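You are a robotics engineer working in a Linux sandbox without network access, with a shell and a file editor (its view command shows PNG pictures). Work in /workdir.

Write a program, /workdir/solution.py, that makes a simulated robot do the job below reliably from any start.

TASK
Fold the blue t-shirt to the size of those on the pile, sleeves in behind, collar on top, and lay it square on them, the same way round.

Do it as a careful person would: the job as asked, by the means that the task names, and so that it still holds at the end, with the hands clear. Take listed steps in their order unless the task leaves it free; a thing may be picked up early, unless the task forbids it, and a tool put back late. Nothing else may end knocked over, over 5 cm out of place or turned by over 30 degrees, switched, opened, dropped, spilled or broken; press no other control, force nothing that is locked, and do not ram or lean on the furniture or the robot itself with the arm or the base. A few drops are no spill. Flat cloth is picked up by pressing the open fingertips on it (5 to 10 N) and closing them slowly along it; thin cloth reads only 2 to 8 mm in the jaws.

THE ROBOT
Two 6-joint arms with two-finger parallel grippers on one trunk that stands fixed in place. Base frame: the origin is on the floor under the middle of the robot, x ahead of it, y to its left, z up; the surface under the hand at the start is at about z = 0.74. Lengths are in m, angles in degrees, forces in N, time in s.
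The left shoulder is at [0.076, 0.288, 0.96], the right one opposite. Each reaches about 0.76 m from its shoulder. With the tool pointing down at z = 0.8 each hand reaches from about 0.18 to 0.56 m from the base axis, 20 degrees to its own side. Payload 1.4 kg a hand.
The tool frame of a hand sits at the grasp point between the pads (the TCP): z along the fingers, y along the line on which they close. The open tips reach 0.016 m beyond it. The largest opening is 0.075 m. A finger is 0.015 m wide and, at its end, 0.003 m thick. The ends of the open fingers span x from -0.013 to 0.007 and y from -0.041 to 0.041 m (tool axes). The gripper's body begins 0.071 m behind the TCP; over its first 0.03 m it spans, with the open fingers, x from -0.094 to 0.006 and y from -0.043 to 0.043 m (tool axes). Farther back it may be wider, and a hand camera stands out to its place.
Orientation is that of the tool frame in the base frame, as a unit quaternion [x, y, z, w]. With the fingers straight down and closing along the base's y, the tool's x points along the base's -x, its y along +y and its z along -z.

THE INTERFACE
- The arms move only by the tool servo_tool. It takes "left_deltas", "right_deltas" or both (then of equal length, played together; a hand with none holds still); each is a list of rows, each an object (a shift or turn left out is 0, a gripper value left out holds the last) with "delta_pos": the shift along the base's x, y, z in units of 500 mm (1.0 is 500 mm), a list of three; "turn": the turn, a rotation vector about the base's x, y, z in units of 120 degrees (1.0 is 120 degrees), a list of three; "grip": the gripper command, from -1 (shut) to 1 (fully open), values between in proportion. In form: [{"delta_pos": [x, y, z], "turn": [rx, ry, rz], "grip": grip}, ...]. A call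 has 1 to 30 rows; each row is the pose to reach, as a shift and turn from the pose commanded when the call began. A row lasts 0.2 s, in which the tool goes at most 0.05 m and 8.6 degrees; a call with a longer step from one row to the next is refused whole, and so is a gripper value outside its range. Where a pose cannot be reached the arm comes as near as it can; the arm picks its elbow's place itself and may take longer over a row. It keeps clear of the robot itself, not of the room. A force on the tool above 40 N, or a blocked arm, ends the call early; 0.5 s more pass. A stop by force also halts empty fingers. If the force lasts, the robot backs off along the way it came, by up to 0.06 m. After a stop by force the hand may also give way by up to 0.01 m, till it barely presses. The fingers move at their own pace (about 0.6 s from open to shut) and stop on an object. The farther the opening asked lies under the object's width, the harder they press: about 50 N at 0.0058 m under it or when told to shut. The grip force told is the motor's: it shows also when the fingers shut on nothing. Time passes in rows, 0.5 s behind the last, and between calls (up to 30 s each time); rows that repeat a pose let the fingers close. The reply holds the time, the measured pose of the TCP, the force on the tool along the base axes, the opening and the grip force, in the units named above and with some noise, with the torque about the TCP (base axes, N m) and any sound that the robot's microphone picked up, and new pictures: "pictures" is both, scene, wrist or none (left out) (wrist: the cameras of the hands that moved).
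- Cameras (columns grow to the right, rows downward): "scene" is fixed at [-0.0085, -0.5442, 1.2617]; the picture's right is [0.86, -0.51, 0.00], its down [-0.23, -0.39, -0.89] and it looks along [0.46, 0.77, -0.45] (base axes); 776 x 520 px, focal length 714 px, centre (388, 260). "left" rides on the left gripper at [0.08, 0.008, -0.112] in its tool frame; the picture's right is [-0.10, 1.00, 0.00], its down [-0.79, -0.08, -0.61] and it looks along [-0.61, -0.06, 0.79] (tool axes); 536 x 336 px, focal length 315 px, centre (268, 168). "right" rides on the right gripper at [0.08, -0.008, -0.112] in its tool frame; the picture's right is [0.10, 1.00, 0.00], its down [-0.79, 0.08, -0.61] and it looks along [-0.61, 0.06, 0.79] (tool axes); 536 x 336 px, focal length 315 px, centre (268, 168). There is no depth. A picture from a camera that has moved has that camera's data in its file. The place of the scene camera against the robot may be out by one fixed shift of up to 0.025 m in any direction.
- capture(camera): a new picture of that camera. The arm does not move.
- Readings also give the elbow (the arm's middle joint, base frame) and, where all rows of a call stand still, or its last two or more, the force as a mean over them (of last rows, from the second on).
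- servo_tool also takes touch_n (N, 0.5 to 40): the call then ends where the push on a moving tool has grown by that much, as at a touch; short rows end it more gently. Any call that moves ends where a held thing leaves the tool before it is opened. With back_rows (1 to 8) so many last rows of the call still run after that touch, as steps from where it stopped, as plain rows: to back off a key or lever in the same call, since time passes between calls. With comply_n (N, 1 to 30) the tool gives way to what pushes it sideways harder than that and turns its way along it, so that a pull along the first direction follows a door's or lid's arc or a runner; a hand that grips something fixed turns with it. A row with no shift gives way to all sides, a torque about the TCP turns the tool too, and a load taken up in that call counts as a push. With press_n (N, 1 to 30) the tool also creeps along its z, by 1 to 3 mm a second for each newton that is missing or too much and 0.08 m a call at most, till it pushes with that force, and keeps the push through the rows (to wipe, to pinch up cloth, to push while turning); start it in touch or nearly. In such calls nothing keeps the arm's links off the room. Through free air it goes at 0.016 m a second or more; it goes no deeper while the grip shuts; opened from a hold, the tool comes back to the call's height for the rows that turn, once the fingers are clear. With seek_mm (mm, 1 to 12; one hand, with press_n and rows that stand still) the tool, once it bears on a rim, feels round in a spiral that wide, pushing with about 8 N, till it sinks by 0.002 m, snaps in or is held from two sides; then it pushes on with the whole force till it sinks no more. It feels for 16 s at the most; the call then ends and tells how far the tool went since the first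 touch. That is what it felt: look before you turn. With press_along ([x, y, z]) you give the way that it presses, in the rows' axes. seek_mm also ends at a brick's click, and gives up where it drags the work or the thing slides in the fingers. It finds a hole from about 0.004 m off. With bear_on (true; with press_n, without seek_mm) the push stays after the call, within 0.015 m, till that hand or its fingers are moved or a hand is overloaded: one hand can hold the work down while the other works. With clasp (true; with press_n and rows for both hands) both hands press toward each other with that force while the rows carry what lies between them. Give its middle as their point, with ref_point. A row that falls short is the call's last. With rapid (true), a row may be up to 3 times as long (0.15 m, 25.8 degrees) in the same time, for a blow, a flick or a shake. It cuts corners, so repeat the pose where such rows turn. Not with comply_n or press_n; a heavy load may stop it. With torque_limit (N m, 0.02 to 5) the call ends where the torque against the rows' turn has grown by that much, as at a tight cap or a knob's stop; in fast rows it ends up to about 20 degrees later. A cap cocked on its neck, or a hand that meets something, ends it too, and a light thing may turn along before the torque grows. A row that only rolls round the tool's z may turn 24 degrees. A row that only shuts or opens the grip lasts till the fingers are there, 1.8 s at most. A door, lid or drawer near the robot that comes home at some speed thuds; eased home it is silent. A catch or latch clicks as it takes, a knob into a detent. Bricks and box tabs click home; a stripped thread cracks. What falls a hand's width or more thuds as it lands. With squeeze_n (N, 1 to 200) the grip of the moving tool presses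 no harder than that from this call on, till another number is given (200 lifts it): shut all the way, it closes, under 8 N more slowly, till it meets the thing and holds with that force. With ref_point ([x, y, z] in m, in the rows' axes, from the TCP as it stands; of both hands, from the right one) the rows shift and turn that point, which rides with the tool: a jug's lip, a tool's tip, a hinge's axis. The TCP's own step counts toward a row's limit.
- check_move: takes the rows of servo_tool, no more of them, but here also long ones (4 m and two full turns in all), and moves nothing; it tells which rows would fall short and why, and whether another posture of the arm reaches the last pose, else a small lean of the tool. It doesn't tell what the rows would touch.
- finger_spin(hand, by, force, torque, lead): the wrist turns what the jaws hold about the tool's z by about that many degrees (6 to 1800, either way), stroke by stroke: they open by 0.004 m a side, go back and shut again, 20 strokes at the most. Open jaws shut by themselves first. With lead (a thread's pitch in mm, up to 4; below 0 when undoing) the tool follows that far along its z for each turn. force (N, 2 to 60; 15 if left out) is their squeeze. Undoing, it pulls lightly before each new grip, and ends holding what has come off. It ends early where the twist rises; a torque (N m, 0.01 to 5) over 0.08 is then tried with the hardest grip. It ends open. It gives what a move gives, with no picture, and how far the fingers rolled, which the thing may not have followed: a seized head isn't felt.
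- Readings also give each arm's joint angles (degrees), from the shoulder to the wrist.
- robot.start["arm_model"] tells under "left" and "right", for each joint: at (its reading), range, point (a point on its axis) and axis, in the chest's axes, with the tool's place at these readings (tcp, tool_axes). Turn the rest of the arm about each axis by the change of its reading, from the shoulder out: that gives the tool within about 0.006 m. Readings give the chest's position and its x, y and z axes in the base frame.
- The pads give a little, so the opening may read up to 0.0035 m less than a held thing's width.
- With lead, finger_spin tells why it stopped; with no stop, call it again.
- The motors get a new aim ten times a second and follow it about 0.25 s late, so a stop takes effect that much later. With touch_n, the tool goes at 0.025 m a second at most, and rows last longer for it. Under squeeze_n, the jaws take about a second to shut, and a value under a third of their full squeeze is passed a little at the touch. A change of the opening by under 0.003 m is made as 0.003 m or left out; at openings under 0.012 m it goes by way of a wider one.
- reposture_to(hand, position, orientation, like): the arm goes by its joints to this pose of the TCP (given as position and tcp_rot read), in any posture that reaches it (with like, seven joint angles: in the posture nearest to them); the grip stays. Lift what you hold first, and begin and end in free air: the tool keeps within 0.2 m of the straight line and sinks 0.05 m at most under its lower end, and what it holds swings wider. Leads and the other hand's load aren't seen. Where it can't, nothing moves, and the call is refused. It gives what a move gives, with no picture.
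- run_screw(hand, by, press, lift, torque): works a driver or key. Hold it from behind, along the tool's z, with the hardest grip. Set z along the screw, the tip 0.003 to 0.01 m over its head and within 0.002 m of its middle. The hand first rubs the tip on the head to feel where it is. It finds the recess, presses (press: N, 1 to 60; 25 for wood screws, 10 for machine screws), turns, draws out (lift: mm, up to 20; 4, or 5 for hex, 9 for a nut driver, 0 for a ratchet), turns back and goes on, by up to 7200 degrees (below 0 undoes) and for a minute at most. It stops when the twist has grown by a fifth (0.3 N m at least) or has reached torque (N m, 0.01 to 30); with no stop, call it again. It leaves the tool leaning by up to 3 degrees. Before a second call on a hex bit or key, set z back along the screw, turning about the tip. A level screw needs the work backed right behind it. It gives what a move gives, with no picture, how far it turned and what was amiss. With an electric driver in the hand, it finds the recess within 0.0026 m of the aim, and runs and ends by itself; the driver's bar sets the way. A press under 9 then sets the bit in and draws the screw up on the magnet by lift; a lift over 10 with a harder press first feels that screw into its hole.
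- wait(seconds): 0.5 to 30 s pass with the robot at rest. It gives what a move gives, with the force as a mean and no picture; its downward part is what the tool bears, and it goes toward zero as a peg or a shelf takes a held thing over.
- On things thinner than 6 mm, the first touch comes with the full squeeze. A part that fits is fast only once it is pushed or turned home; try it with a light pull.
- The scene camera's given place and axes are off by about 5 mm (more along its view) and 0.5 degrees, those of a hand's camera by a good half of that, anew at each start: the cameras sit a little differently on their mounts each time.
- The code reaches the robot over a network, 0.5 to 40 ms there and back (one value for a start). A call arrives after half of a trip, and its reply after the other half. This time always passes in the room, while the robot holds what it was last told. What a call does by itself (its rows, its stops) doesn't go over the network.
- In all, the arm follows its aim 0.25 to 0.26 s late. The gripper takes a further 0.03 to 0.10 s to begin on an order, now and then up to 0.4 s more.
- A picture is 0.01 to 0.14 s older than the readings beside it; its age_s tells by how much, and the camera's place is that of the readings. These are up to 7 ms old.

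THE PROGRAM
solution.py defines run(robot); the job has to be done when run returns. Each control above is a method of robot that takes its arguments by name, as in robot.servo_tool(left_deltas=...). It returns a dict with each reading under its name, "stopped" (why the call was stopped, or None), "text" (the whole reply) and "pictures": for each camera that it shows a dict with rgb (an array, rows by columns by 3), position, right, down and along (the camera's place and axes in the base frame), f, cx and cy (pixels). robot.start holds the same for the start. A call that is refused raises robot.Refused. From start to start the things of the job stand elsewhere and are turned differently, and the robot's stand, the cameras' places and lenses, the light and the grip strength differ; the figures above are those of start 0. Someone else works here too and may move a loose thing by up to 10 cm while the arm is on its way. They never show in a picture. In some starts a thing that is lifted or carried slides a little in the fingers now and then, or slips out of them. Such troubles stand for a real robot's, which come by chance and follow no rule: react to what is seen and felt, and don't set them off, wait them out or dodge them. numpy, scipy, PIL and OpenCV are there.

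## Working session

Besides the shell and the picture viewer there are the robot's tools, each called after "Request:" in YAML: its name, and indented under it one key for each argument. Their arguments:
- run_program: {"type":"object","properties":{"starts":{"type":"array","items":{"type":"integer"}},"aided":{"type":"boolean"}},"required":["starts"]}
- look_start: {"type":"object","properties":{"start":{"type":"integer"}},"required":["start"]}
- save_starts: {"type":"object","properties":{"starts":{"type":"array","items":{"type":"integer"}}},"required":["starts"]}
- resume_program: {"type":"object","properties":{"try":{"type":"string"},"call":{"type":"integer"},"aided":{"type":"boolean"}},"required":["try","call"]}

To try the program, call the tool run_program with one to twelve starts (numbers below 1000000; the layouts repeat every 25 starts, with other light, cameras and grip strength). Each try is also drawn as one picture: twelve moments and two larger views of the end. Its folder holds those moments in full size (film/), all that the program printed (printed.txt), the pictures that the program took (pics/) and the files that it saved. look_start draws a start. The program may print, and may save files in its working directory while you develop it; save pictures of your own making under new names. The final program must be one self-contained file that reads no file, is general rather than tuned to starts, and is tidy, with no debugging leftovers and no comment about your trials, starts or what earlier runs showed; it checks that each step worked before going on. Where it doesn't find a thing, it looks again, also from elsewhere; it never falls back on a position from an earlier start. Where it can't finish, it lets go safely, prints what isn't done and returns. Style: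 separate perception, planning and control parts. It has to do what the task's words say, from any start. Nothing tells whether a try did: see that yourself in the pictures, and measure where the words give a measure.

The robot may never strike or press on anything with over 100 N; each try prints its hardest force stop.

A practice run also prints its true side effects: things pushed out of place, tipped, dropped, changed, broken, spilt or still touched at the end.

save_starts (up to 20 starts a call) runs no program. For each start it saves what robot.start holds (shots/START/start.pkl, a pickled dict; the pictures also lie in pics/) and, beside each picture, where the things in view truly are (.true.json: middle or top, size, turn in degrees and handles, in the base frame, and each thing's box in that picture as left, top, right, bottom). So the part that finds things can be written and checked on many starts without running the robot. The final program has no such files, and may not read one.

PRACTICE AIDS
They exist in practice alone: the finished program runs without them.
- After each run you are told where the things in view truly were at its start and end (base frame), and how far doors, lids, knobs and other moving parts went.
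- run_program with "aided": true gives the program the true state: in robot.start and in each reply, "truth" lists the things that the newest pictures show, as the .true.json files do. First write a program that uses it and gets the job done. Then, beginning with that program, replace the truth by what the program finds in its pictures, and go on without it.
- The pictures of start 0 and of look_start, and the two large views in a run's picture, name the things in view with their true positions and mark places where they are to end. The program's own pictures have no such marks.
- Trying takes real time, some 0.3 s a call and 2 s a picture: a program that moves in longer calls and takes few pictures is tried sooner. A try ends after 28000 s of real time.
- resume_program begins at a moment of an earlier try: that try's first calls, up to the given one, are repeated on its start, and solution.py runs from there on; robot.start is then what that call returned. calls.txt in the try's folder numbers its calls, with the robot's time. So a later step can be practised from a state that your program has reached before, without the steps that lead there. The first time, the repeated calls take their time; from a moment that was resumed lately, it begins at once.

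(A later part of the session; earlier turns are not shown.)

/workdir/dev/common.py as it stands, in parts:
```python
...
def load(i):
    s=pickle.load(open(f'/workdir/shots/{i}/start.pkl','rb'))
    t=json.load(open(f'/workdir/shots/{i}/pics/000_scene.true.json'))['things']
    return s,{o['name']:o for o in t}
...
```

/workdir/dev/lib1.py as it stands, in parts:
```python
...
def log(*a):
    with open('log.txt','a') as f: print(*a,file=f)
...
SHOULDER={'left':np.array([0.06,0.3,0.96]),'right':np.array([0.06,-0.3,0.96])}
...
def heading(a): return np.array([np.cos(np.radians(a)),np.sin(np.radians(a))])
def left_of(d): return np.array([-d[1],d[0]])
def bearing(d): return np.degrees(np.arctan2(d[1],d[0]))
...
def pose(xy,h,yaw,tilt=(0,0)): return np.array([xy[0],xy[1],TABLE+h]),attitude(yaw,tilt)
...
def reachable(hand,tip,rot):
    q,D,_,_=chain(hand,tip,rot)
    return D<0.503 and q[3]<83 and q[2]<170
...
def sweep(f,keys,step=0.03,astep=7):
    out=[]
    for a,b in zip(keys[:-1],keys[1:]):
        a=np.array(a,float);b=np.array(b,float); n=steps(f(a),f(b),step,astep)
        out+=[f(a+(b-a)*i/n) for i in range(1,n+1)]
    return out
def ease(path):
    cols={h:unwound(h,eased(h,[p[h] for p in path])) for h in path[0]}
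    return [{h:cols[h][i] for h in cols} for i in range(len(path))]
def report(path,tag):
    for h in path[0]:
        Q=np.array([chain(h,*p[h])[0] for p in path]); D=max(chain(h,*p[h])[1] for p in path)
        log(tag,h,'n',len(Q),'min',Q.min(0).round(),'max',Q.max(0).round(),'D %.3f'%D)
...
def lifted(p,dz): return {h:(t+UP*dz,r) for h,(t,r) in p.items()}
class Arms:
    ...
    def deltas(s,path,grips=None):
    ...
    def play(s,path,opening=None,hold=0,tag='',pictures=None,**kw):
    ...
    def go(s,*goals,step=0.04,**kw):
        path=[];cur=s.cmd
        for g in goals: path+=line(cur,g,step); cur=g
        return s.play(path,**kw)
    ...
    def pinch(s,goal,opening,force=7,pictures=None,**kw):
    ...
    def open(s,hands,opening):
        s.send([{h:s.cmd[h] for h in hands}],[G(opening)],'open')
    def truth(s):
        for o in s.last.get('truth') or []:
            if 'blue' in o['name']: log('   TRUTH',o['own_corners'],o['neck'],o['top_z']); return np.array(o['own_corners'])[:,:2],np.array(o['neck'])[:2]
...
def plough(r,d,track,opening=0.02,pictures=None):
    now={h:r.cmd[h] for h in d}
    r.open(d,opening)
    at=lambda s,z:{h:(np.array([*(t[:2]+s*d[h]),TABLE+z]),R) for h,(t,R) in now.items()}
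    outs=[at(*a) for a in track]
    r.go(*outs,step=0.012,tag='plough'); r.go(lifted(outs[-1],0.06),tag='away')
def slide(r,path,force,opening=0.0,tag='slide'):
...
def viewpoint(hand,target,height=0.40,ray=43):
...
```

View /workdir/v/a.png

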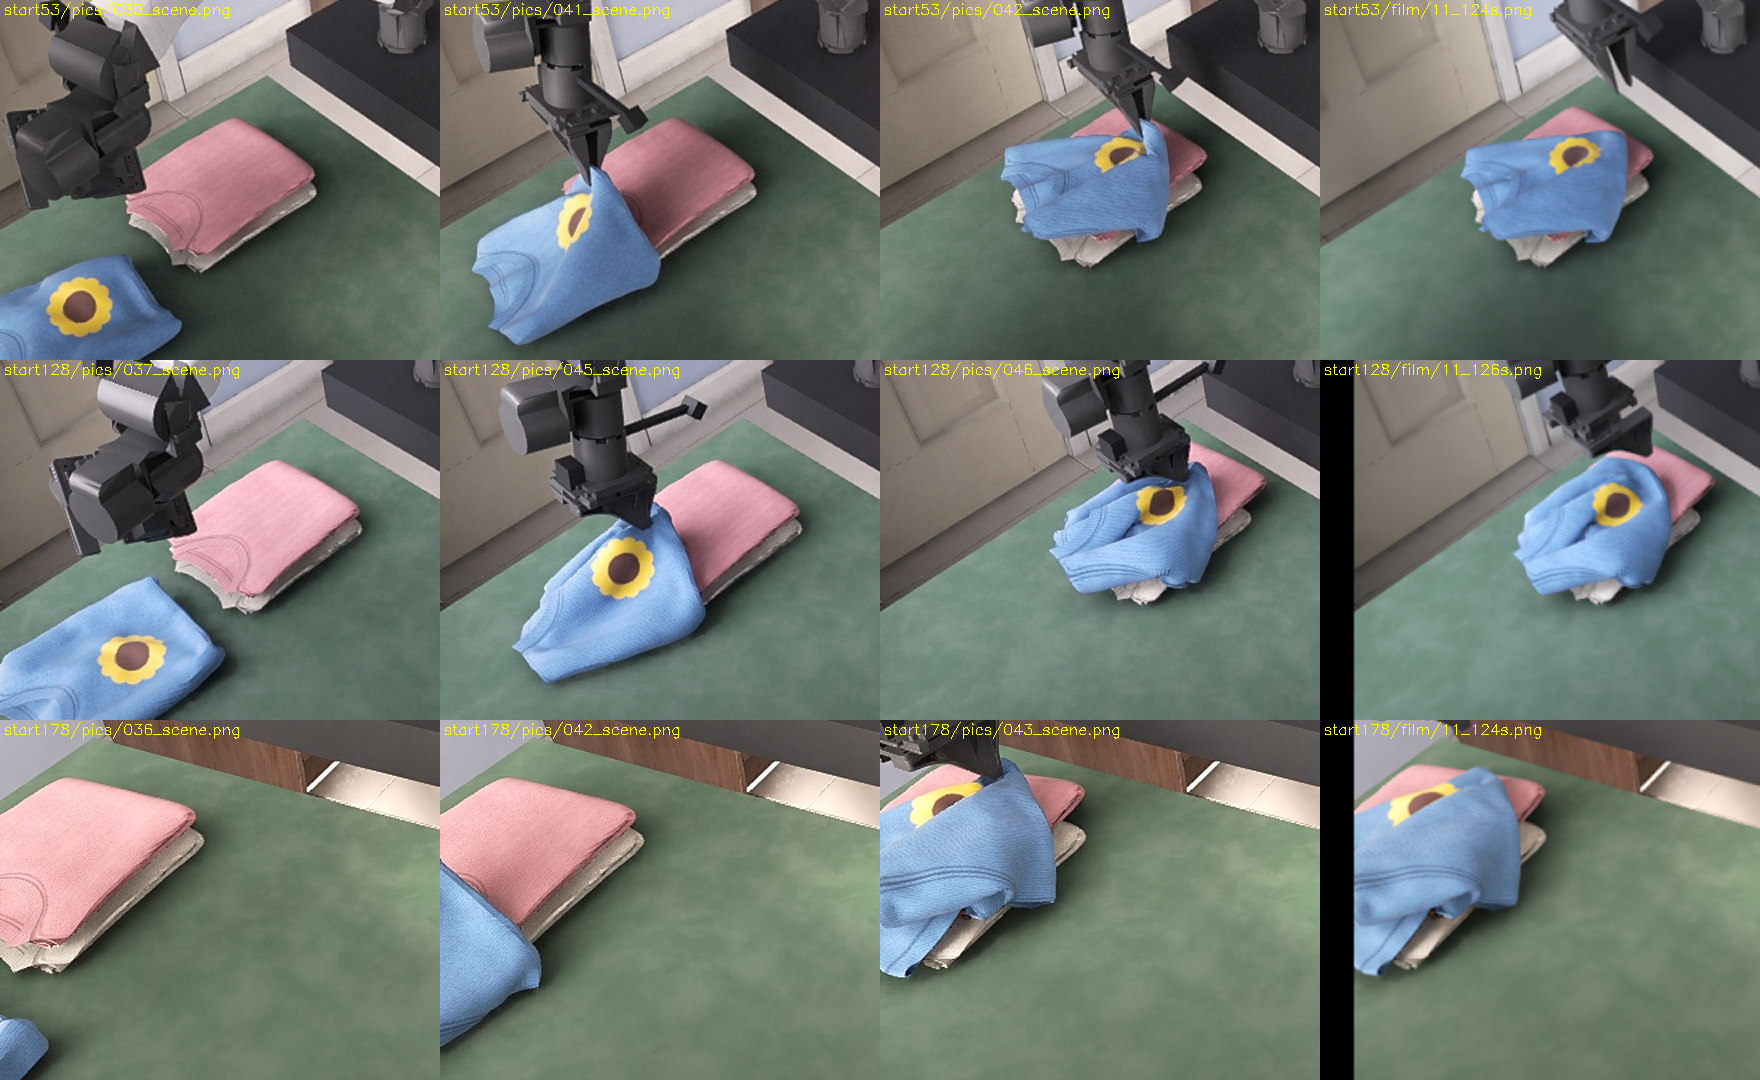

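```bash
cd /workdir; cat >> dev/lib1.py <<'E'
def things(r,*names):
    out={}
    for o in r.last.get('truth') or []:
        for n in names:
            if n in o['name']: out[n]=o
    return out
def run(robot):
    import traceback
    try: main(robot)
    except Exception: log(traceback.format_exc()); print('EXC')
E
python - <<'E'
import json
t=json.load(open('/workdir/shots/3/pics/000_scene.true.json'))['things']
for o in t:
    if 'blue' not in o['name']: print(o)
for i in (6,15):
  for o in json.load(open(f'/workdir/shots/{i}/pics/000_scene.true.json'))['things']:
    if 'lid' in o['name'] or 'rest' in o['name'] or 'salal' in o['name']: print(i,o)
E
cat > dev/e15.py <<'E'
import re
def one(k): return {'right':pose(k[:2],k[2],k[3],k[4:6])}
def ridge(k):
    x,y,A,h,half,ol,orr,pl,pr,ll,lr,dz=k
    c=np.array([x,y]); u=heading(A); v=left_of(u)
    return {'left':pose(c+half*u,h-dz/2,A+ol,pl*u-ll*v),'right':pose(c-half*u,h+dz/2,A+orr,pr*u+lr*v)}
def pile(r,tag):
    t=things(r,'pink','cream'); log(tag,{k:(o.get('centre'),o.get('turn_deg',o.get('turn'))) for k,o in t.items()}); return t
def main(robot):
    st=int(os.getcwd().split('start')[-1].split('_')[0]); r=Arms(robot)
    if st==53:
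      for px in(0.327,0.427):
        for Y in(-0.2,-0.14):
          for ol,orr,pl,pr,ll,lr in((-10,0,0,0,20,20),(-10,0,5,10,25,25),(-25,0,5,10,25,15),(-25,20,5,10,25,25),(-10,20,0,15,25,25),(-25,0,10,20,30,10)):
            K=lambda d,h,dz=0:[px-0.015,Y+0.09-d,0,h+0.042,0.08,ol,orr,pl,pr,ll,lr,dz]
            ks=[K(-0.05,0.3),K(0,0.345,0.02),K(0.18,0.165,0.02),K(0.09,0.1),K(0.0,0.024),K(-0.05,0.012)]
            path=[ease([ridge(k)])[0] for k in ks]
            t=robot.check_move(**r.deltas(path))['text']
            log('CHK',px,Y,(ol,orr,pl,pr,ll,lr),re.findall(r'(left|right) hand would fall short: (row [\d, ]+) \(row \d+: (.*?); short by ([\d.]+)',t) or t[:60])
      return
    P={3:(0.377,-0.335),15:(0.327,-0.535),14:(0.427,-0.385)}[st%25]; P=np.array(P)+[0.005,0]; D=0.12
    look=lambda c,tag:(r.go(lifted({'right':r.cmd['right']},0.1),{'right':viewpoint('right',c,0.36)},hold=1,pictures='both',tag=tag),pile(r,tag))
    if st==178:
        slide(r,sweep(one,[[*P,0.042,0,10,0]]*2+[[P[0],P[1]+D,0.042,0,10,0]],0.015),6,opening=0.075); look(P+[0,D],'out'); return
    tilt={128:15,153:0,15:10,14:25}[st]; h=0.012
    y=P[1]-0.095-0.009; K=lambda y,h:[P[0],y,h,-90,0,tilt]
    r.go(one(K(y-0.02,0.15)),one(K(y-0.02,0.03)),opening=0.075,tag='above'); r.go(one(K(y-0.02,h)),step=0.01,hold=1,tag='down',pictures='both')
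    r.play(sweep(one,[K(y-0.02,h),K(y+D,h)],0.015),hold=1,tag='push',pictures='both'); pile(r,'pushed')
    r.go(one(K(y+D-0.02,h+0.01))); look(P+[0,D],'out')
    y=P[1]+0.095+0.009
    K=(lambda y,h:[P[0],y,h,90,0,-tilt]) if st in(128,15) else (lambda y,h:[P[0],y+0.005,h,-90,0,-35])
    r.go(one(K(y+D+0.02,0.15)),one(K(y+D+0.02,0.03)),tag='above'); r.go(one(K(y+D+0.02,h)),step=0.01,hold=1,tag='down',pictures='both')
    r.play(sweep(one,[K(y+D+0.02,h),K(y,h)],0.015),hold=1,tag='push',pictures='both'); pile(r,'pushed')
    r.go(one(K(y+0.02,h+0.01))); look(P,'back')
E
cat dev/lib1.py dev/e15.py > solution.py
```

```text
{'name': 'folded pink t-shirt', 'centre': [0.377, -0.335, 0.771], 'size': [0.189, 0.229, 0.021], 'yaw': -89.0, 'tilt': 0, 'foot_top_z': [0.761, 0.782], 'box': [407, 108, 486, 191]}
{'name': 'folded cream t-shirt', 'centre': [0.387, -0.331, 0.75], 'size': [0.189, 0.229, 0.021], 'yaw': -91.0, 'tilt': 0, 'foot_top_z': [0.738, 0.762], 'box': [449, 189, 471, 194]}
6 {'name': 'leaf rest', 'centre': [0.374, 0.47, 0.746], 'size': [0.062, 0.32, 0.012], 'yaw': -90.0, 'tilt': 0, 'foot_top_z': [0.74, 0.752], 'box': [189, 255, 333, 306]}
6 {'name': 'green salal leaf', 'centre': [0.247, 0.47, 0.753], 'size': [0.1, 0.04, 0.002], 'yaw': -90.0, 'tilt': 0, 'foot_top_z': [0.752, 0.753], 'box': [200, 270, 229, 300]}
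6 {'name': 'press lid', 'centre': [0.502, 0.47, 0.758], 'size': [0.16, 0.056, 0.012], 'yaw': -90.0, 'tilt': 0, 'foot_top_z': [0.752, 0.764], 'box': [374, 265, 379, 277]}
15 {'name': 'leaf rest', 'centre': [0.325, 0.32, 0.746], 'size': [0.062, 0.32, 0.012], 'yaw': -90.0, 'tilt': 0, 'foot_top_z': [0.74, 0.752], 'box': [632, 208, 776, 315]}
15 {'name': 'green salal leaf', 'centre': [0.197, 0.32, 0.753], 'size': [0.1, 0.04, 0.002], 'yaw': -90.0, 'tilt': 0, 'foot_top_z': [0.752, 0.753], 'box': [640, 212, 691, 232]}
15 {'name': 'press lid', 'centre': [0.452, 0.32, 0.758], 'size': [0.16, 0.056, 0.012], 'yaw': -90.0, 'tilt': 0, 'foot_top_z': [0.752, 0.764], 'box': [768, 321, 776, 336]}
```

Request:
run_program:
  starts: [53,128,153,178,15,14]
  aided: true

```text
start 53: the program ran to its end; ended at 1 s after 24 calls; force stops 0; side effects: none; picture: runs/022_start53/film.png
truly, at the start (base frame, m): blue t-shirt middle [0.513, 0.104, 0.742], its own corners (two of the hem, then the upper outer ends) [[0.233, 0.159, 0.742], [0.371, -0.144, 0.742], [0.722, -0.078, 0.743], [0.512, 0.381, 0.743]], the middle of its top edge [0.697, 0.188, 0.742], 100% lying open; folded pink t-shirt middle [0.377, -0.335, 0.771], turned -89.0 degrees; folded cream t-shirt middle [0.387, -0.331, 0.75], turned -91.0 degrees; red oak leaf middle [0.332, 0.52, 0.753], turned -90.0 degrees; leaf rest middle [0.375, 0.52, 0.746], turned -90.0 degrees; green salal leaf middle [0.247, 0.52, 0.753], turned -90.0 degrees; yellow beech leaf middle [0.417, 0.52, 0.753], turned -90.0 degrees; press lid middle [0.502, 0.52, 0.758], turned -90.0 degrees
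truly, at the end (base frame, m): blue t-shirt middle [0.513, 0.104, 0.742], its own corners (two of the hem, then the upper outer ends) [[0.233, 0.159, 0.742], [0.371, -0.144, 0.742], [0.722, -0.078, 0.743], [0.512, 0.381, 0.743]], the middle of its top edge [0.697, 0.188, 0.742], 100% lying open; folded pink t-shirt middle [0.377, -0.335, 0.771], turned -89.0 degrees; folded cream t-shirt middle [0.387, -0.331, 0.75], turned -91.0 degrees; red oak leaf middle [0.332, 0.52, 0.753], turned -90.0 degrees; leaf rest middle [0.375, 0.52, 0.746], turned -90.0 degrees; green salal leaf middle [0.247, 0.52, 0.753], turned -90.0 degrees; yellow beech leaf middle [0.417, 0.52, 0.753], turned -90.0 degrees; press lid middle [0.502, 0.52, 0.758], turned -90.0 degrees

start 128: the program ran to its end; ended at 27 s after 10 calls; force stops 0; side effects: tee pile was pushed out of place; picture: runs/022_start128/film.png
truly, at the start (base frame, m): blue t-shirt middle [0.513, 0.104, 0.742], its own corners (two of the hem, then the upper outer ends) [[0.233, 0.159, 0.742], [0.371, -0.144, 0.742], [0.722, -0.078, 0.743], [0.512, 0.381, 0.743]], the middle of its top edge [0.697, 0.188, 0.742], 100% lying open; folded pink t-shirt middle [0.377, -0.335, 0.771], turned -89.0 degrees; folded cream t-shirt middle [0.387, -0.331, 0.75], turned -91.0 degrees; red oak leaf middle [0.332, 0.52, 0.753], turned -90.0 degrees; green salal leaf middle [0.247, 0.52, 0.753], turned -90.0 degrees; leaf rest middle [0.375, 0.52, 0.746], turned -90.0 degrees; yellow beech leaf middle [0.417, 0.52, 0.753], turned -90.0 degrees; press lid middle [0.502, 0.52, 0.758], turned -90.0 degrees
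truly, at the end (base frame, m): blue t-shirt middle [0.513, 0.104, 0.742], its own corners (two of the hem, then the upper outer ends) [[0.233, 0.159, 0.742], [0.371, -0.137, 0.742], [0.722, -0.078, 0.743], [0.512, 0.381, 0.743]], the middle of its top edge [0.697, 0.188, 0.742], 100% lying open; folded pink t-shirt middle [0.386, -0.226, 0.771], turned -90.0 degrees; folded cream t-shirt middle [0.394, -0.229, 0.75], turned -92.0 degrees; red oak leaf middle [0.332, 0.52, 0.753], turned -90.0 degrees; green salal leaf middle [0.247, 0.52, 0.753], turned -90.0 degrees; leaf rest middle [0.375, 0.52, 0.746], turned -90.0 degrees; yellow beech leaf middle [0.417, 0.52, 0.753], turned -90.0 degrees; press lid middle [0.502, 0.52, 0.758], turned -90.0 degrees

start 153: the program ran to its end; ended at 29 s after 10 calls; force stops 0; side effects: none; picture: runs/022_start153/film.png
truly, at the start (base frame, m): blue t-shirt middle [0.513, 0.104, 0.742], its own corners (two of the hem, then the upper outer ends) [[0.233, 0.159, 0.742], [0.371, -0.144, 0.742], [0.722, -0.078, 0.743], [0.512, 0.381, 0.743]], the middle of its top edge [0.697, 0.188, 0.742], 100% lying open; folded pink t-shirt middle [0.377, -0.335, 0.771], turned -89.0 degrees; folded cream t-shirt middle [0.387, -0.331, 0.75], turned -91.0 degrees; red oak leaf middle [0.332, 0.52, 0.753], turned -90.0 degrees; leaf rest middle [0.375, 0.52, 0.746], turned -90.0 degrees; green salal leaf middle [0.247, 0.52, 0.753], turned -90.0 degrees; press lid middle [0.502, 0.52, 0.758], turned -90.0 degrees
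truly, at the end (base frame, m): blue t-shirt middle [0.488, -0.009, 0.743], its own corners (two of the hem, then the upper outer ends) [[0.205, 0.002, 0.742], [0.372, -0.212, 0.742], [0.72, -0.158, 0.742], [0.445, 0.264, 0.743]], the middle of its top edge [0.657, 0.101, 0.742], 100% lying open; folded pink t-shirt middle [0.376, -0.318, 0.771], turned -90.0 degrees; folded cream t-shirt middle [0.383, -0.313, 0.75], turned -97.0 degrees; red oak leaf middle [0.332, 0.52, 0.753], turned -90.0 degrees; leaf rest middle [0.375, 0.52, 0.746], turned -90.0 degrees; green salal leaf middle [0.247, 0.52, 0.753], turned -90.0 degrees; press lid middle [0.502, 0.52, 0.758], turned -90.0 degrees

start 178: the program ran to its end; ended at 14 s after 5 calls; force stops 0; side effects: tee pile was pushed out of place; picture: runs/022_start178/film.png
truly, at the start (base frame, m): blue t-shirt middle [0.513, 0.104, 0.742], its own corners (two of the hem, then the upper outer ends) [[0.233, 0.159, 0.742], [0.371, -0.144, 0.742], [0.722, -0.078, 0.743], [0.512, 0.381, 0.743]], the middle of its top edge [0.697, 0.188, 0.742], 100% lying open; folded pink t-shirt middle [0.377, -0.335, 0.771], turned -89.0 degrees; folded cream t-shirt middle [0.387, -0.33, 0.75], turned -91.0 degrees; red oak leaf middle [0.332, 0.52, 0.753], turned -90.0 degrees; leaf rest middle [0.374, 0.52, 0.746], turned -90.0 degrees; yellow beech leaf middle [0.417, 0.52, 0.753], turned -90.0 degrees; green salal leaf middle [0.247, 0.52, 0.753], turned -90.0 degrees; press lid middle [0.502, 0.52, 0.758], turned -90.0 degrees
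truly, at the end (base frame, m): blue t-shirt middle [0.513, 0.104, 0.742], its own corners (two of the hem, then the upper outer ends) [[0.233, 0.159, 0.742], [0.371, -0.144, 0.742], [0.722, -0.078, 0.743], [0.512, 0.381, 0.743]], the middle of its top edge [0.697, 0.188, 0.742], 100% lying open; folded pink t-shirt middle [0.372, -0.237, 0.771], turned -88.0 degrees; folded cream t-shirt middle [0.386, -0.277, 0.75], turned -91.0 degrees; red oak leaf middle [0.332, 0.52, 0.753], turned -90.0 degrees; leaf rest middle [0.374, 0.52, 0.746], turned -90.0 degrees; yellow beech leaf middle [0.417, 0.52, 0.753], turned -90.0 degrees; green salal leaf middle [0.247, 0.52, 0.753], turned -90.0 degrees; press lid middle [0.502, 0.52, 0.758], turned -90.0 degrees

start 15: the program ran to its end; ended at 24 s after 10 calls; force stops 0; side effects: none; picture: runs/022_start15/film.png
truly, at the start (base frame, m): blue t-shirt middle [0.445, -0.135, 0.742], its own corners (two of the hem, then the upper outer ends) [[0.186, -0.016, 0.742], [0.25, -0.343, 0.742], [0.607, -0.36, 0.743], [0.508, 0.135, 0.743]], the middle of its top edge [0.644, -0.095, 0.742], 100% lying open; folded pink t-shirt middle [0.327, -0.535, 0.771], turned -89.0 degrees; folded cream t-shirt middle [0.337, -0.531, 0.75], turned -91.0 degrees; red oak leaf middle [0.282, 0.32, 0.753], turned -90.0 degrees; leaf rest middle [0.325, 0.32, 0.746], turned -90.0 degrees; yellow beech leaf middle [0.367, 0.32, 0.753], turned -90.0 degrees; green salal leaf middle [0.197, 0.32, 0.753], turned -90.0 degrees; press lid middle [0.452, 0.32, 0.758], turned -90.0 degrees
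truly, at the end (base frame, m): blue t-shirt middle [0.445, -0.135, 0.742], its own corners (two of the hem, then the upper outer ends) [[0.186, -0.016, 0.742], [0.25, -0.343, 0.742], [0.607, -0.36, 0.742], [0.509, 0.135, 0.743]], the middle of its top edge [0.644, -0.095, 0.742], 100% lying open; folded pink t-shirt middle [0.329, -0.519, 0.771], turned -87.0 degrees; folded cream t-shirt middle [0.342, -0.518, 0.75], turned -87.0 degrees; red oak leaf middle [0.282, 0.32, 0.753], turned -90.0 degrees; leaf rest middle [0.325, 0.32, 0.746], turned -90.0 degrees; yellow beech leaf middle [0.367, 0.32, 0.753], turned -90.0 degrees; green salal leaf middle [0.197, 0.32, 0.753], turned -90.0 degrees; press lid middle [0.452, 0.32, 0.758], turned -90.0 degrees

start 14: the program ran to its end; ended at 27 s after 10 calls; force stops 0; side effects: none; picture: runs/022_start14/film.png
truly, at the start (base frame, m): blue t-shirt middle [0.524, 0.033, 0.742], its own corners (two of the hem, then the upper outer ends) [[0.298, 0.207, 0.742], [0.287, -0.126, 0.742], [0.63, -0.223, 0.743], [0.647, 0.281, 0.743]], the middle of its top edge [0.727, 0.026, 0.742], 100% lying open; red oak leaf middle [0.382, 0.47, 0.753], turned -90.0 degrees; green salal leaf middle [0.297, 0.47, 0.753], turned -90.0 degrees; folded pink t-shirt middle [0.427, -0.385, 0.771], turned -89.0 degrees; leaf rest middle [0.425, 0.47, 0.746], turned -90.0 degrees; folded cream t-shirt middle [0.437, -0.381, 0.75], turned -91.0 degrees; yellow beech leaf middle [0.467, 0.47, 0.753], turned -90.0 degrees; press lid middle [0.552, 0.47, 0.758], turned -90.0 degrees
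truly, at the end (base frame, m): blue t-shirt middle [0.523, 0.027, 0.742], its own corners (two of the hem, then the upper outer ends) [[0.3, 0.201, 0.742], [0.287, -0.132, 0.742], [0.631, -0.228, 0.742], [0.643, 0.276, 0.743]], the middle of its top edge [0.725, 0.022, 0.742], 100% lying open; folded pink t-shirt middle [0.425, -0.364, 0.771], turned -91.0 degrees; folded cream t-shirt middle [0.433, -0.335, 0.75], turned -94.0 degrees; red oak leaf middle [0.382, 0.47, 0.753], turned -90.0 degrees; green salal leaf middle [0.297, 0.47, 0.753], turned -90.0 degrees; leaf rest middle [0.425, 0.47, 0.746], turned -90.0 degrees; yellow beech leaf middle [0.467, 0.47, 0.753], turned -90.0 degrees; press lid middle [0.552, 0.47, 0.758], turned -90.0 degrees
```

```bash
cd /workdir; grep CHK runs/022_start53/log.txt | sed 's/the arm would meet //g' | cut -c1-200; for s in 128 153 178 15 14; do echo == $s; grep -E -A1 "^\[(down|push)" runs/022_start$s/log.txt | grep " r " | cut -c1-110; grep -E "^(out|back|pushed)|>>|Error" runs/022_start$s/log.txt | cut -c1-200; done
```

```text
CHK 0.327 -0.2 (-10, 0, 0, 0, 20, 20) every row is in reach
CHK 0.327 -0.2 (-10, 0, 5, 10, 25, 25) [('right', 'row 4, 5, 6', "the robot's body", '0.04')]
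CHK 0.327 -0.2 (-25, 0, 5, 10, 25, 15) every row is in reach
CHK 0.327 -0.2 (-25, 20, 5, 10, 25, 25) [('right', 'row 4, 5, 6', "the robot's body", '0.031')]
CHK 0.327 -0.2 (-10, 20, 0, 15, 25, 25) [('right', 'row 4, 5, 6', "the robot's body", '0.053')]
CHK 0.327 -0.2 (-25, 0, 10, 20, 30, 10) [('right', 'row 4, 5, 6', "the robot's body", '0.079')]
CHK 0.327 -0.14 (-10, 0, 0, 0, 20, 20) every row is in reach
CHK 0.327 -0.14 (-10, 0, 5, 10, 25, 25) every row is in reach
CHK 0.327 -0.14 (-25, 0, 5, 10, 25, 15) every row is in reach
CHK 0.327 -0.14 (-25, 20, 5, 10, 25, 25) every row is in reach
CHK 0.327 -0.14 (-10, 20, 0, 15, 25, 25) every row is in reach
CHK 0.327 -0.14 (-25, 0, 10, 20, 30, 10) every row is in reach
CHK 0.427 -0.2 (-10, 0, 0, 0, 20, 20) every row is in reach
CHK 0.427 -0.2 (-10, 0, 5, 10, 25, 25) every row is in reach
CHK 0.427 -0.2 (-25, 0, 5, 10, 25, 15) every row is in reach
CHK 0.427 -0.2 (-25, 20, 5, 10, 25, 25) every row is in reach
CHK 0.427 -0.2 (-10, 20, 0, 15, 25, 25) every row is in reach
CHK 0.427 -0.2 (-25, 0, 10, 20, 30, 10) every row is in reach
CHK 0.427 -0.14 (-10, 0, 0, 0, 20, 20) every row is in reach
CHK 0.427 -0.14 (-10, 0, 5, 10, 25, 25) every row is in reach
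CHK 0.427 -0.14 (-25, 0, 5, 10, 25, 15) every row is in reach
CHK 0.427 -0.14 (-25, 20, 5, 10, 25, 25) every row is in reach
CHK 0.427 -0.14 (-10, 20, 0, 15, 25, 25) every row is in reach
CHK 0.427 -0.14 (-25, 0, 10, 20, 30, 10) every row is in reach
== 128
     r [ 0.381 -0.462  0.755] err [-1. -3.  3.] [-0. -0.  0.] F [-0.4 -1.   1.2] gap 0.075 0.1
     r [ 0.384 -0.325  0.753] err [ 2. -6.  1.] [-1. -0. -0.] F [ 2.8 -2.1 -0.1] gap 0.075 0.0
     r [ 0.384 -0.2    0.836] err [  2. -58.  44.] [-9.  7. 73.] F [1.5 0.4 1. ] gap 0.075 0.0
     r [ 0.383 -0.201  0.835] err [ 1. 30. 83.] [-22.  26. 161.] F [0.4 0.4 0.5] gap 0.075 0.0
pushed {'pink': ([0.386, -0.226, 0.771], None), 'cream': ([0.394, -0.229, 0.75], None)}
     >> right hand out of reach, approached as far as the arm can: row 10 (row 10: joint 6 at its end (1 is at the shoulder); short by 0.003 m and 4.0 degrees)
out {'pink': ([0.386, -0.226, 0.771], None), 'cream': ([0.394, -0.229, 0.75], None)}
     >> right hand out of reach, approached as far as the arm can: row 14 (row 14: joint 6 at its end (1 is at the shoulder); short by 0.005 m and 4.0 degrees)
     >> right hand out of reach, approached as far as the arm can: row 16 (row 16: joint 6 at its end (1 is at the shoulder); short by 0.006 m and 6.0 degrees)
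     >> right hand out of reach, approached as far as the arm can: row 1 (row 1: joint 6 at its end (1 is at the shoulder); short by 0.007 m and 8.0 degrees)
pushed {'pink': ([0.386, -0.226, 0.771], None), 'cream': ([0.394, -0.229, 0.75], None)}
     >> right hand out of reach, approached as far as the arm can: row 16 (row 16: joint 6 at its end (1 is at the shoulder); short by 0.002 m and 4.0 degrees)
     >> right hand out of reach, approached as far as the arm can: row 19 (row 19: joint 6 at its end (1 is at the shoulder); short by 0.002 m and 4.0 degrees)
back {'pink': ([0.386, -0.226, 0.771], None), 'cream': ([0.394, -0.229, 0.75], None)}
== 153
     r [ 0.384 -0.459  0.755] err [ 2. -0.  3.] [-0. -0.  0.] F [-0.1 -0.5 -0.2] gap 0.075 0.1
     r [ 0.386 -0.325  0.753] err [ 4. -6.  1.] [-1. -0. -0.] F [ 2.4 -2.   0.6] gap 0.075 0.0
     r [ 0.382 -0.085  0.756] err [-0.  1.  4.] [ 0. -0. -0.] F [-5.8 -5.4  2.9] gap 0.075 0.1
     r [ 0.386 -0.213  0.759] err [ 4. 13.  7.] [ 2. -1.  0.] F [2.  4.5 3.9] gap 0.075 0.1
pushed {'pink': ([0.382, -0.225, 0.771], None), 'cream': ([0.39, -0.23, 0.75], None)}
     >> right hand out of reach, approached as far as the arm can: row 22 (row 22: joint 6 at its end (1 is at the shoulder); short by 0.004 m and 5.0 degrees)
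out {'pink': ([0.382, -0.225, 0.771], None), 'cream': ([0.39, -0.23, 0.75], None)}
pushed {'cream': ([0.383, -0.313, 0.75], None), 'pink': ([0.376, -0.317, 0.771], None)}
back {'pink': ([0.376, -0.318, 0.771], None), 'cream': ([0.383, -0.313, 0.75], None)}
== 178
out {'pink': ([0.372, -0.237, 0.771], None), 'cream': ([0.386, -0.277, 0.75], None)}
== 15
     r [ 0.331 -0.66   0.753] err [-1. -1.  1.] [-0.  0.  0.] F [ 1.3 -3.2  0. ] gap 0.075 0.0
     r [ 0.332 -0.525  0.749] err [ 0. -6. -3.] [-1. -0. -0.] F [ 1.4 -2.3 -0.9] gap 0.075 0.1
     r [ 0.332 -0.292  0.753] err [-0. -1.  1.] [-0. -0. -0.] F [-0.4 -0.6  1.7] gap 0.075 0.1
     r [ 0.333 -0.428  0.752] err [1. 3. 0.] [ 1. -0.  0.] F [-0.2  0.3  2.1] gap 0.075 0.0
pushed {'pink': ([0.32, -0.422, 0.771], None), 'cream': ([0.332, -0.414, 0.75], None)}
out {'pink': ([0.32, -0.422, 0.771], None), 'cream': ([0.332, -0.414, 0.75], None)}
pushed {'pink': ([0.329, -0.519, 0.771], None)}
back {'pink': ([0.329, -0.519, 0.771], None), 'cream': ([0.342, -0.518, 0.75], None)}
== 14
     r [ 0.432 -0.509  0.751] err [ 0. -0. -1.] [-0. -0.  0.] F [ 5.6 -5.4 -1.4] gap 0.0751 0.1
     r [ 0.431 -0.374  0.749] err [-1. -5. -3.] [-1.  0. -0.] F [ 3.2 -3.6 -1.4] gap 0.0751 0.0
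     r [ 0.432 -0.134  0.756] err [0. 2. 4.] [ 0. -0.  0.] F [0.6 0.3 0.4] gap 0.0751 0.2
     r [ 0.44  -0.267  0.763] err [ 8.  9. 11.] [ 1. -2.  1.] F [3.  3.  3.6] gap 0.0751 0.0
pushed {'pink': ([0.426, -0.276, 0.771], None), 'cream': ([0.438, -0.269, 0.75], None)}
     >> right hand out of reach, approached as far as the arm can: row 12 (row 12: joint 6 at its end (1 is at the shoulder); short by 0.003 m and 4.0 degrees)
out {'pink': ([0.426, -0.276, 0.771], None), 'cream': ([0.438, -0.269, 0.75], None)}
pushed {'cream': ([0.433, -0.335, 0.75], None), 'pink': ([0.425, -0.365, 0.771], None)}
back {'pink': ([0.425, -0.364, 0.771], None), 'cream': ([0.433, -0.335, 0.75], None)}
```

```bash
cd /workdir; cat > dev/e16.py <<'E'
PARK={'left':pose((0.27,0.3),0.24,-10,(10,0)),'right':pose((0.27,-0.3),0.24,0,(10,0))}
PH=0.042
def stance(hand,xy,yaw,least=0,most=35):
    for off in sorted(range(-40,41,5),key=abs):
        for t in range(least,most+1):
            if all(reachable(hand,*pose(xy,h,yaw+off,t*heading(yaw+off))) for h in(-0.025,0.04)): return off,t
def cross(k):
    x,y,A,h,half,ol,pl,orr,pr,lean=k
    c=np.array([x,y]); u=heading(A); v=left_of(u); a,b=A-90+ol,A+90+orr
    return {'left':pose(c+half*v,h,a,pl*heading(a)+lean*u),'right':pose(c-half*v,h,b,pr*heading(b)+lean*u)}
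def planH(M,th,S,A,V):
    v=left_of(heading(th)); w=V['wH']; u=heading(A)
    ol,pl=stance('left',M+w*v,th-90,10); orr,pr=stance('right',M-w*v,th+90,10); log('stance',ol,pl,orr,pr)
    K=lambda s,h,lean:[*(S+s*u),A,h,w+0.003,0,10,-10,12,lean]
    k0=[*M,th,0,w,ol,pl,orr,pr,0]; k1=[*M,th,0.05,w+0.002,ol,pl,orr,pr,0]; k2=[*M,th,0.24,w+0.003,ol,pl,orr,pr,10]
    return [k0,k1,k2,K(0.21,0.24,20)],[K(0.21,0.24,20),K(0.19,0.19,25),K(0.10,0.10,25),K(0.04,0.045,20),K(0,0.022,10)]
def ridge(k):
    x,y,A,h,half,ol,orr,pl,pr,ll,lr,dz=k
    c=np.array([x,y]); u=heading(A); v=left_of(u)
    return {'left':pose(c+half*u,h-dz/2,A+ol,pl*heading(A+ol)-ll*v),'right':pose(c-half*u,h+dz/2,A+orr,pr*heading(A+orr)+lr*v)}
def planF(c,A,P,B,V):
    u=heading(B); v=left_of(u); W=V['W']; hf=V['hf']; dz=V['dz']; ex=V['ex']
    F=P+(V['uF']-0.117)*u+0.075*v
    ol=-10; pl=stance('left',c+hf*heading(A),A+ol,5)[1]; orr,pr=stance('right',c-hf*heading(A),A,28,40); log('stanceF',pl,orr,pr)
    K=lambda d,h,dz,ll=20,lr=15:[*(F-d*v),B,h+PH,hf+0.002,-20,0,5,8,ll,lr,dz]
    k0=[*c,A,0,hf,ol,orr,pl,pr,0,0,0]; k1=list(k0); k1[3]=0.05; k2=list(k0); k2[3]=0.36; k2[9]=k2[10]=10; k2[4]+=0.002
    top=K(0.03-ex,0.345,dz); R=W+0.015; m=V['arc']
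    return [k0,k1,k2,top],[top,K(0.03-ex,0.325,dz),K(R-ex,W,dz)]+[K(R,W,dz)]*(ex>0)+[K(R*(1-m),W*m+0.005,0),K(0.025,0.045,0,20,10),K(0,0.026,0,20,5)]
def one(k): return {'right':pose(k[:2],k[2],k[3],k[4:6])}
HALF=np.array([(0,0.165),(0,-0.165),(0.03,-0.205),(0.125,-0.24),(0.19,-0.137),(0.19,0.137),(0.125,0.24),(0.03,0.205),(0,0.165)])
HALF=np.vstack([np.linspace(a,b,12) for a,b in zip(HALF[:-1],HALF[1:])])
def places(px):
    best=None
    for Y in np.arange(-0.22,-0.08,0.01):
        dL=np.hypot(px+0.065-0.06,Y-0.105-0.3)
        for A in range(25,56,5):
            u=heading(A); v=left_of(u); pts=HALF[:,:1]*u+HALF[:,1:]*v
            for Sx in np.arange(0.34,0.5,0.01):
                if Sx+0.143*v[0]-0.05*u[0]<0.255 or Sx+0.02*u[0]+0.088*v[0]-0.135*u[0]<0.22: continue
                inside=pts[:,0]+Sx<px+0.135
                Sy=Y+0.11-(pts[inside,1].min() if inside.any() else 0)
                S=np.array([Sx,Sy]); dH=np.linalg.norm(S+0.2*u-0.143*v-SHOULDER['right'][:2])
                cost=Sy+pts[:,1].max()+4*max(0,dH-0.68)+4*max(0,dL-0.67)+0.0005*abs(A-40)
                if best is None or cost<best[0]: best=(cost,S,A,Y,dH,dL,Sy+pts[:,1].max())
    log('places',px,best); return best[1:4]
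def push(r,P,Y,side):
    K=lambda y,h:one([P[0],y,h,-90*side,0,8*side]); y=lambda c:c-side*(0.095+0.004)
    mid={'right':pose((0.36,-0.25),0.22,0,(10,0))}
    r.go(mid,K(y(P[1])-0.03*side,0.15),K(y(P[1])-0.03*side,0.03),opening=0.075,tag='above'); r.go(K(y(P[1])-0.03*side,0.011),step=0.01,hold=1,tag='down')
    r.go(K(y(Y),0.011),step=0.018,hold=1,tag='push'); r.go(K(y(Y)-0.025*side,0.02),K(y(Y)-0.03*side,0.16),mid)
def pile(r,tag):
    t=things(r,'pink','cream'); log(tag,{k:(o['centre'][:2],o['yaw']) for k,o in t.items()}); return np.array(t['pink']['centre'][:2]),t['pink']['yaw']+90
PILES={15:(0.327,-0.535),7:(0.377,-0.485),0:(0.327,-0.485),14:(0.427,-0.385),3:(0.377,-0.335),6:(0.377,-0.385),2:(0.327,-0.385)}
BASE=dict(wH=0.143,opH=0.06,uH=0.22,W=0.165,hf=0.077,uF=0.097,vF=0.09,opF=0.065,dz=0.03,ex=0,arc=0.55)
VAR={53:{},128:dict(arc=0.65),153:dict(dz=0.015,ex=0.04),178:dict(dz=0,ex=0.06,arc=0.62),15:dict(arc=0.62),14:dict(W=0.175,arc=0.62),7:dict(dz=0.02,W=0.17),6:dict(dz=0.045,W=0.17,arc=0.62)}
def main(robot):
    st=int(os.getcwd().split('start')[-1].split('_')[0])
    V={**BASE,**VAR.get(st,{})}; log('VAR',VAR.get(st))
    r=Arms(robot); c,neck=r.truth(); hem=(c[0]+c[1])/2; th=bearing(neck-hem); P0=np.array(PILES[st%25])
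    S,A,Y=places(P0[0])
    ka,kb=planH(hem+V['uH']*heading(th),th,S,A,V); g=cross(ka[0])
    r.go(lifted(g,0.15),lifted(g,0.04),opening=V['opH'],tag='above'); r.pinch(g,V['opH'])
    if not r.play(sweep(cross,ka),hold=2,tag='hang',opening=0): return
    if not r.play(sweep(cross,kb,0.025),hold=1,tag='lay'): return
    u=heading(A); v=left_of(u)
    plough(r,{h:-u for h in HANDS},[(0.02,0.018),(0.035,0.009),(0.05,0.009)])
    r.go(lifted(r.cmd,0.12))
    r.go({'right':PARK['right'],'left':viewpoint('left',S+0.11*u,0.42)},opening=0.075)
    push(r,P0+[0.004,0],Y,1)
    r.go({'right':viewpoint('right',(P0[0],Y),0.36),'left':r.cmd['left']},hold=1,pictures='both',tag='look1'); c,neck=r.truth(); P,B=pile(r,'pile')
    log('neck',(neck-S)@u,(neck-S)@v); r.go({'right':PARK['right']})
    ka,kb=planF(neck-(0.434-V['uH']-0.004-V['uF'])*u+V['vF']*v,A,P,B,V); g=ridge(ka[0])
    r.go({'left':lifted(g,0.15)['left']},opening=V['opF']); r.go(lifted(g,0.15),lifted(g,0.04),opening=V['opF'],tag='above'); r.pinch(lifted(g,0.003),V['opF'])
    if not r.play(sweep(ridge,ka),hold=5,tag='hang',opening=0,pictures='scene'): return
    if not r.play(sweep(ridge,kb[:-3],0.02),tag='lay',pictures='scene'): return
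    if not r.play(sweep(ridge,kb[-4:],0.02),hold=1,tag='lay',pictures='scene'): return
    v=left_of(heading(B))
    plough(r,{h:v for h in HANDS},[(0.02,PH+0.021),(0.035,PH+0.012),(0.06,PH+0.012)])
    r.go(lifted(r.cmd,0.1)); r.go({'left':PARK['left']},opening=0.075)
    r.go({'right':viewpoint('right',P,0.40)},opening=0.075,hold=1,pictures='both',tag='look2'); r.truth(); P,B=pile(r,'pile')
    push(r,P+[0.004,0],P0[1],-1)
    r.go({'right':viewpoint('right',P0,0.40)},hold=1,pictures='both',tag='look3'); r.truth(); pile(r,'pile')
if __name__=='__main__':
    for px in(0.327,0.377,0.427):
        S,A,Y=places(px); th=8; u=heading(A)
        ka,kb=planH(np.array([0.24,0.0])+0.218*heading(th),th,S,A,BASE)
        report(ease([cross(ka[0])]+sweep(cross,ka)+sweep(cross,kb)),'H')
        ka,kb=planF(S+0.09*u+0.09*left_of(u),A,np.array([px,Y]),0,BASE)
        report(ease([ridge(ka[0])]+sweep(ridge,ka)+sweep(ridge,kb)),'F')
        log([viewpoint('right',(px,y),z) is not None for y,z in((Y,0.36),(Y,0.4),(-0.335,0.4),(-0.535,0.4))],viewpoint('left',S+0.11*u,0.42) is not None)
E
cat dev/lib1.py dev/e16.py > solution.py; rm -f log.txt; python solution.py; cut -c1-190 log.txt | sed 's/np.float64//g; s/\([0-9]\.[0-9][0-9][0-9]\)[0-9]*/\1/g'
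```

```text
places 0.327 ((0.157), array([ 0.49 , -0.138]), 25, (-0.179), (0.681), (0.672), (0.132
stance 0 10 0 10
   ease left [ 0  0  0  0  0  0  0  0  0  0  0  0  0  2  5  8 11 14 17 20 17 14 11  8  5  2  0  0  0  0  0  0]
   ease right [ 0  0  0  0  0  0  0  0  1  4  7 10 13 16 19 22 25 28 31 34 31 28 25 22 19 16 13 10  7  4  1  0]
H left n 32 min [-44.  19.  45.  34.  -9.  22.] max [-20.  52. 100.  71.  17.  62.] D 0.497
H right n 32 min [   3.   28.   46.   15.    6. -102.] max [ 27.  53.  86.  70.  20. -71.] D 0.496
stanceF 34 0 28
   ease left [ 4  4  6  6  6  8  8 10 12 14 16 19 22 24 24 24 24 24 24 24 26 28 30 27 26 24 24 26 26 28 28 30 27 24 21 18 15 12  9  6  3  0]
   ease right [ 0  0  0  0  0  0  0  0  0  0  0  2  5  8  6  6  6  8  8 11 14 17 20 17 14 11  8  5  2  0  0  0  0  0  0  0  0  0  0  0  0  0]
F left n 42 min [-56.  30.  40.  29. -12. -42.] max [-30.  74.  69.  56.  24. -27.] D 0.503
F right n 42 min [-10. -23.  44.   8.  -3.  -9.] max [ 44.  43. 141.  82.  16.  44.] D 0.499
[True, True, True, True] True
places 0.377 ((0.391), array([0.41, 0.02]), 55, (-0.149), (0.707), (0.673), (0.260
stance 0 10 0 10
   ease right [ 0  0  0  0  0  0  1  4  7 10 13 16 19 22 25 28 31 34 37 40 37 34 31 28 25 22 19 16 13 10  7  4]
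   unwind right [0 0 0 0 0 0 0 0 0 0 0 0 0 0 0 0 0 0 0 0 0 0 0 0 0 0 0 0 0 0 0 0]
H left n 32 min [-46.   8.  79.  23.  -9. -10.] max [-14.  42. 124.  69.  25.  62.] D 0.435
H right n 32 min [  25.   21.   42.   11.    6. -108.] max [ 33.  58.  82.  63.  22. -71.] D 0.501
stanceF 5 0 28
   ease left [ 0  0  0  0  0  0  0  0  0  2  5  8 11 14 12 12 14 14 15 18 20 23 26 29 32 30 28 28 28 28 28 28 30 32 29 26 23 20 17 14 11  8  5  2]
   ease right [ 0  0  0  0  0  0  0  0  0  0  1  4  7 10  8  6  6  8  8 10 10 12 14 16 16 13 10  7  4  1  0  0  0  0  0  0  0  0  0  0  0  0  0  0]
F left n 44 min [-51.  12.  40.  27. -14. -55.] max [ -8.  57. 100.  83.   4. -21.] D 0.503
F right n 44 min [ -1. -10.  41.   8.  -2.  -3.] max [ 53.  44. 129.  83.  15.  41.] D 0.502
[True, True, True, True] True
places 0.427 ((0.523), array([0.37 , 0.143]), 25, (-0.139), (0.680), (0.695), (0.413
stance 0 10 0 10
   ease right [ 0  0  0  0  0  0  0  0  2  5  8 11 14 17 20 23 26 29 32 29 26 23 20 17 14 11  8  5  2  0  0]
H left n 31 min [-22.   4.  79.   4.  -9.  53.] max [  4.  42. 148.  69.   4.  69.] D 0.435
H right n 31 min [ 26.  27.  46.  11.   4. -72.] max [ 41.  53.  89.  68.  10. -62.] D 0.496
stanceF 5 0 34
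   ease left [ 0  0  0  0  0  0  0  2  5  8 11 14 17 20 20 20 20 20 22 22 24 26 26 28 31 34 36 38 36 34 34 34 34 34 36 36 38 35 32 29 26 23 20 17 14 11  8]
   ease right [ 0  0  0  2  2  4  4  6  8 11 14 17 20 22 20 18 18 16 14 14 12 10 12 12 12 14 16 18 15 12  9  6  3  0  0  0  0  0  0  0  0  0  0  0  0  0  0]
F left n 47 min [-47.  25.  40.  20. -15. -29.] max [  4.  60.  83.  83.   1. -11.] D 0.503
F right n 47 min [  1.   1.  40.  34. -22.   3.] max [ 66.  72. 118.  82.  15.  38.] D 0.503
[True, True, True, True] True
```

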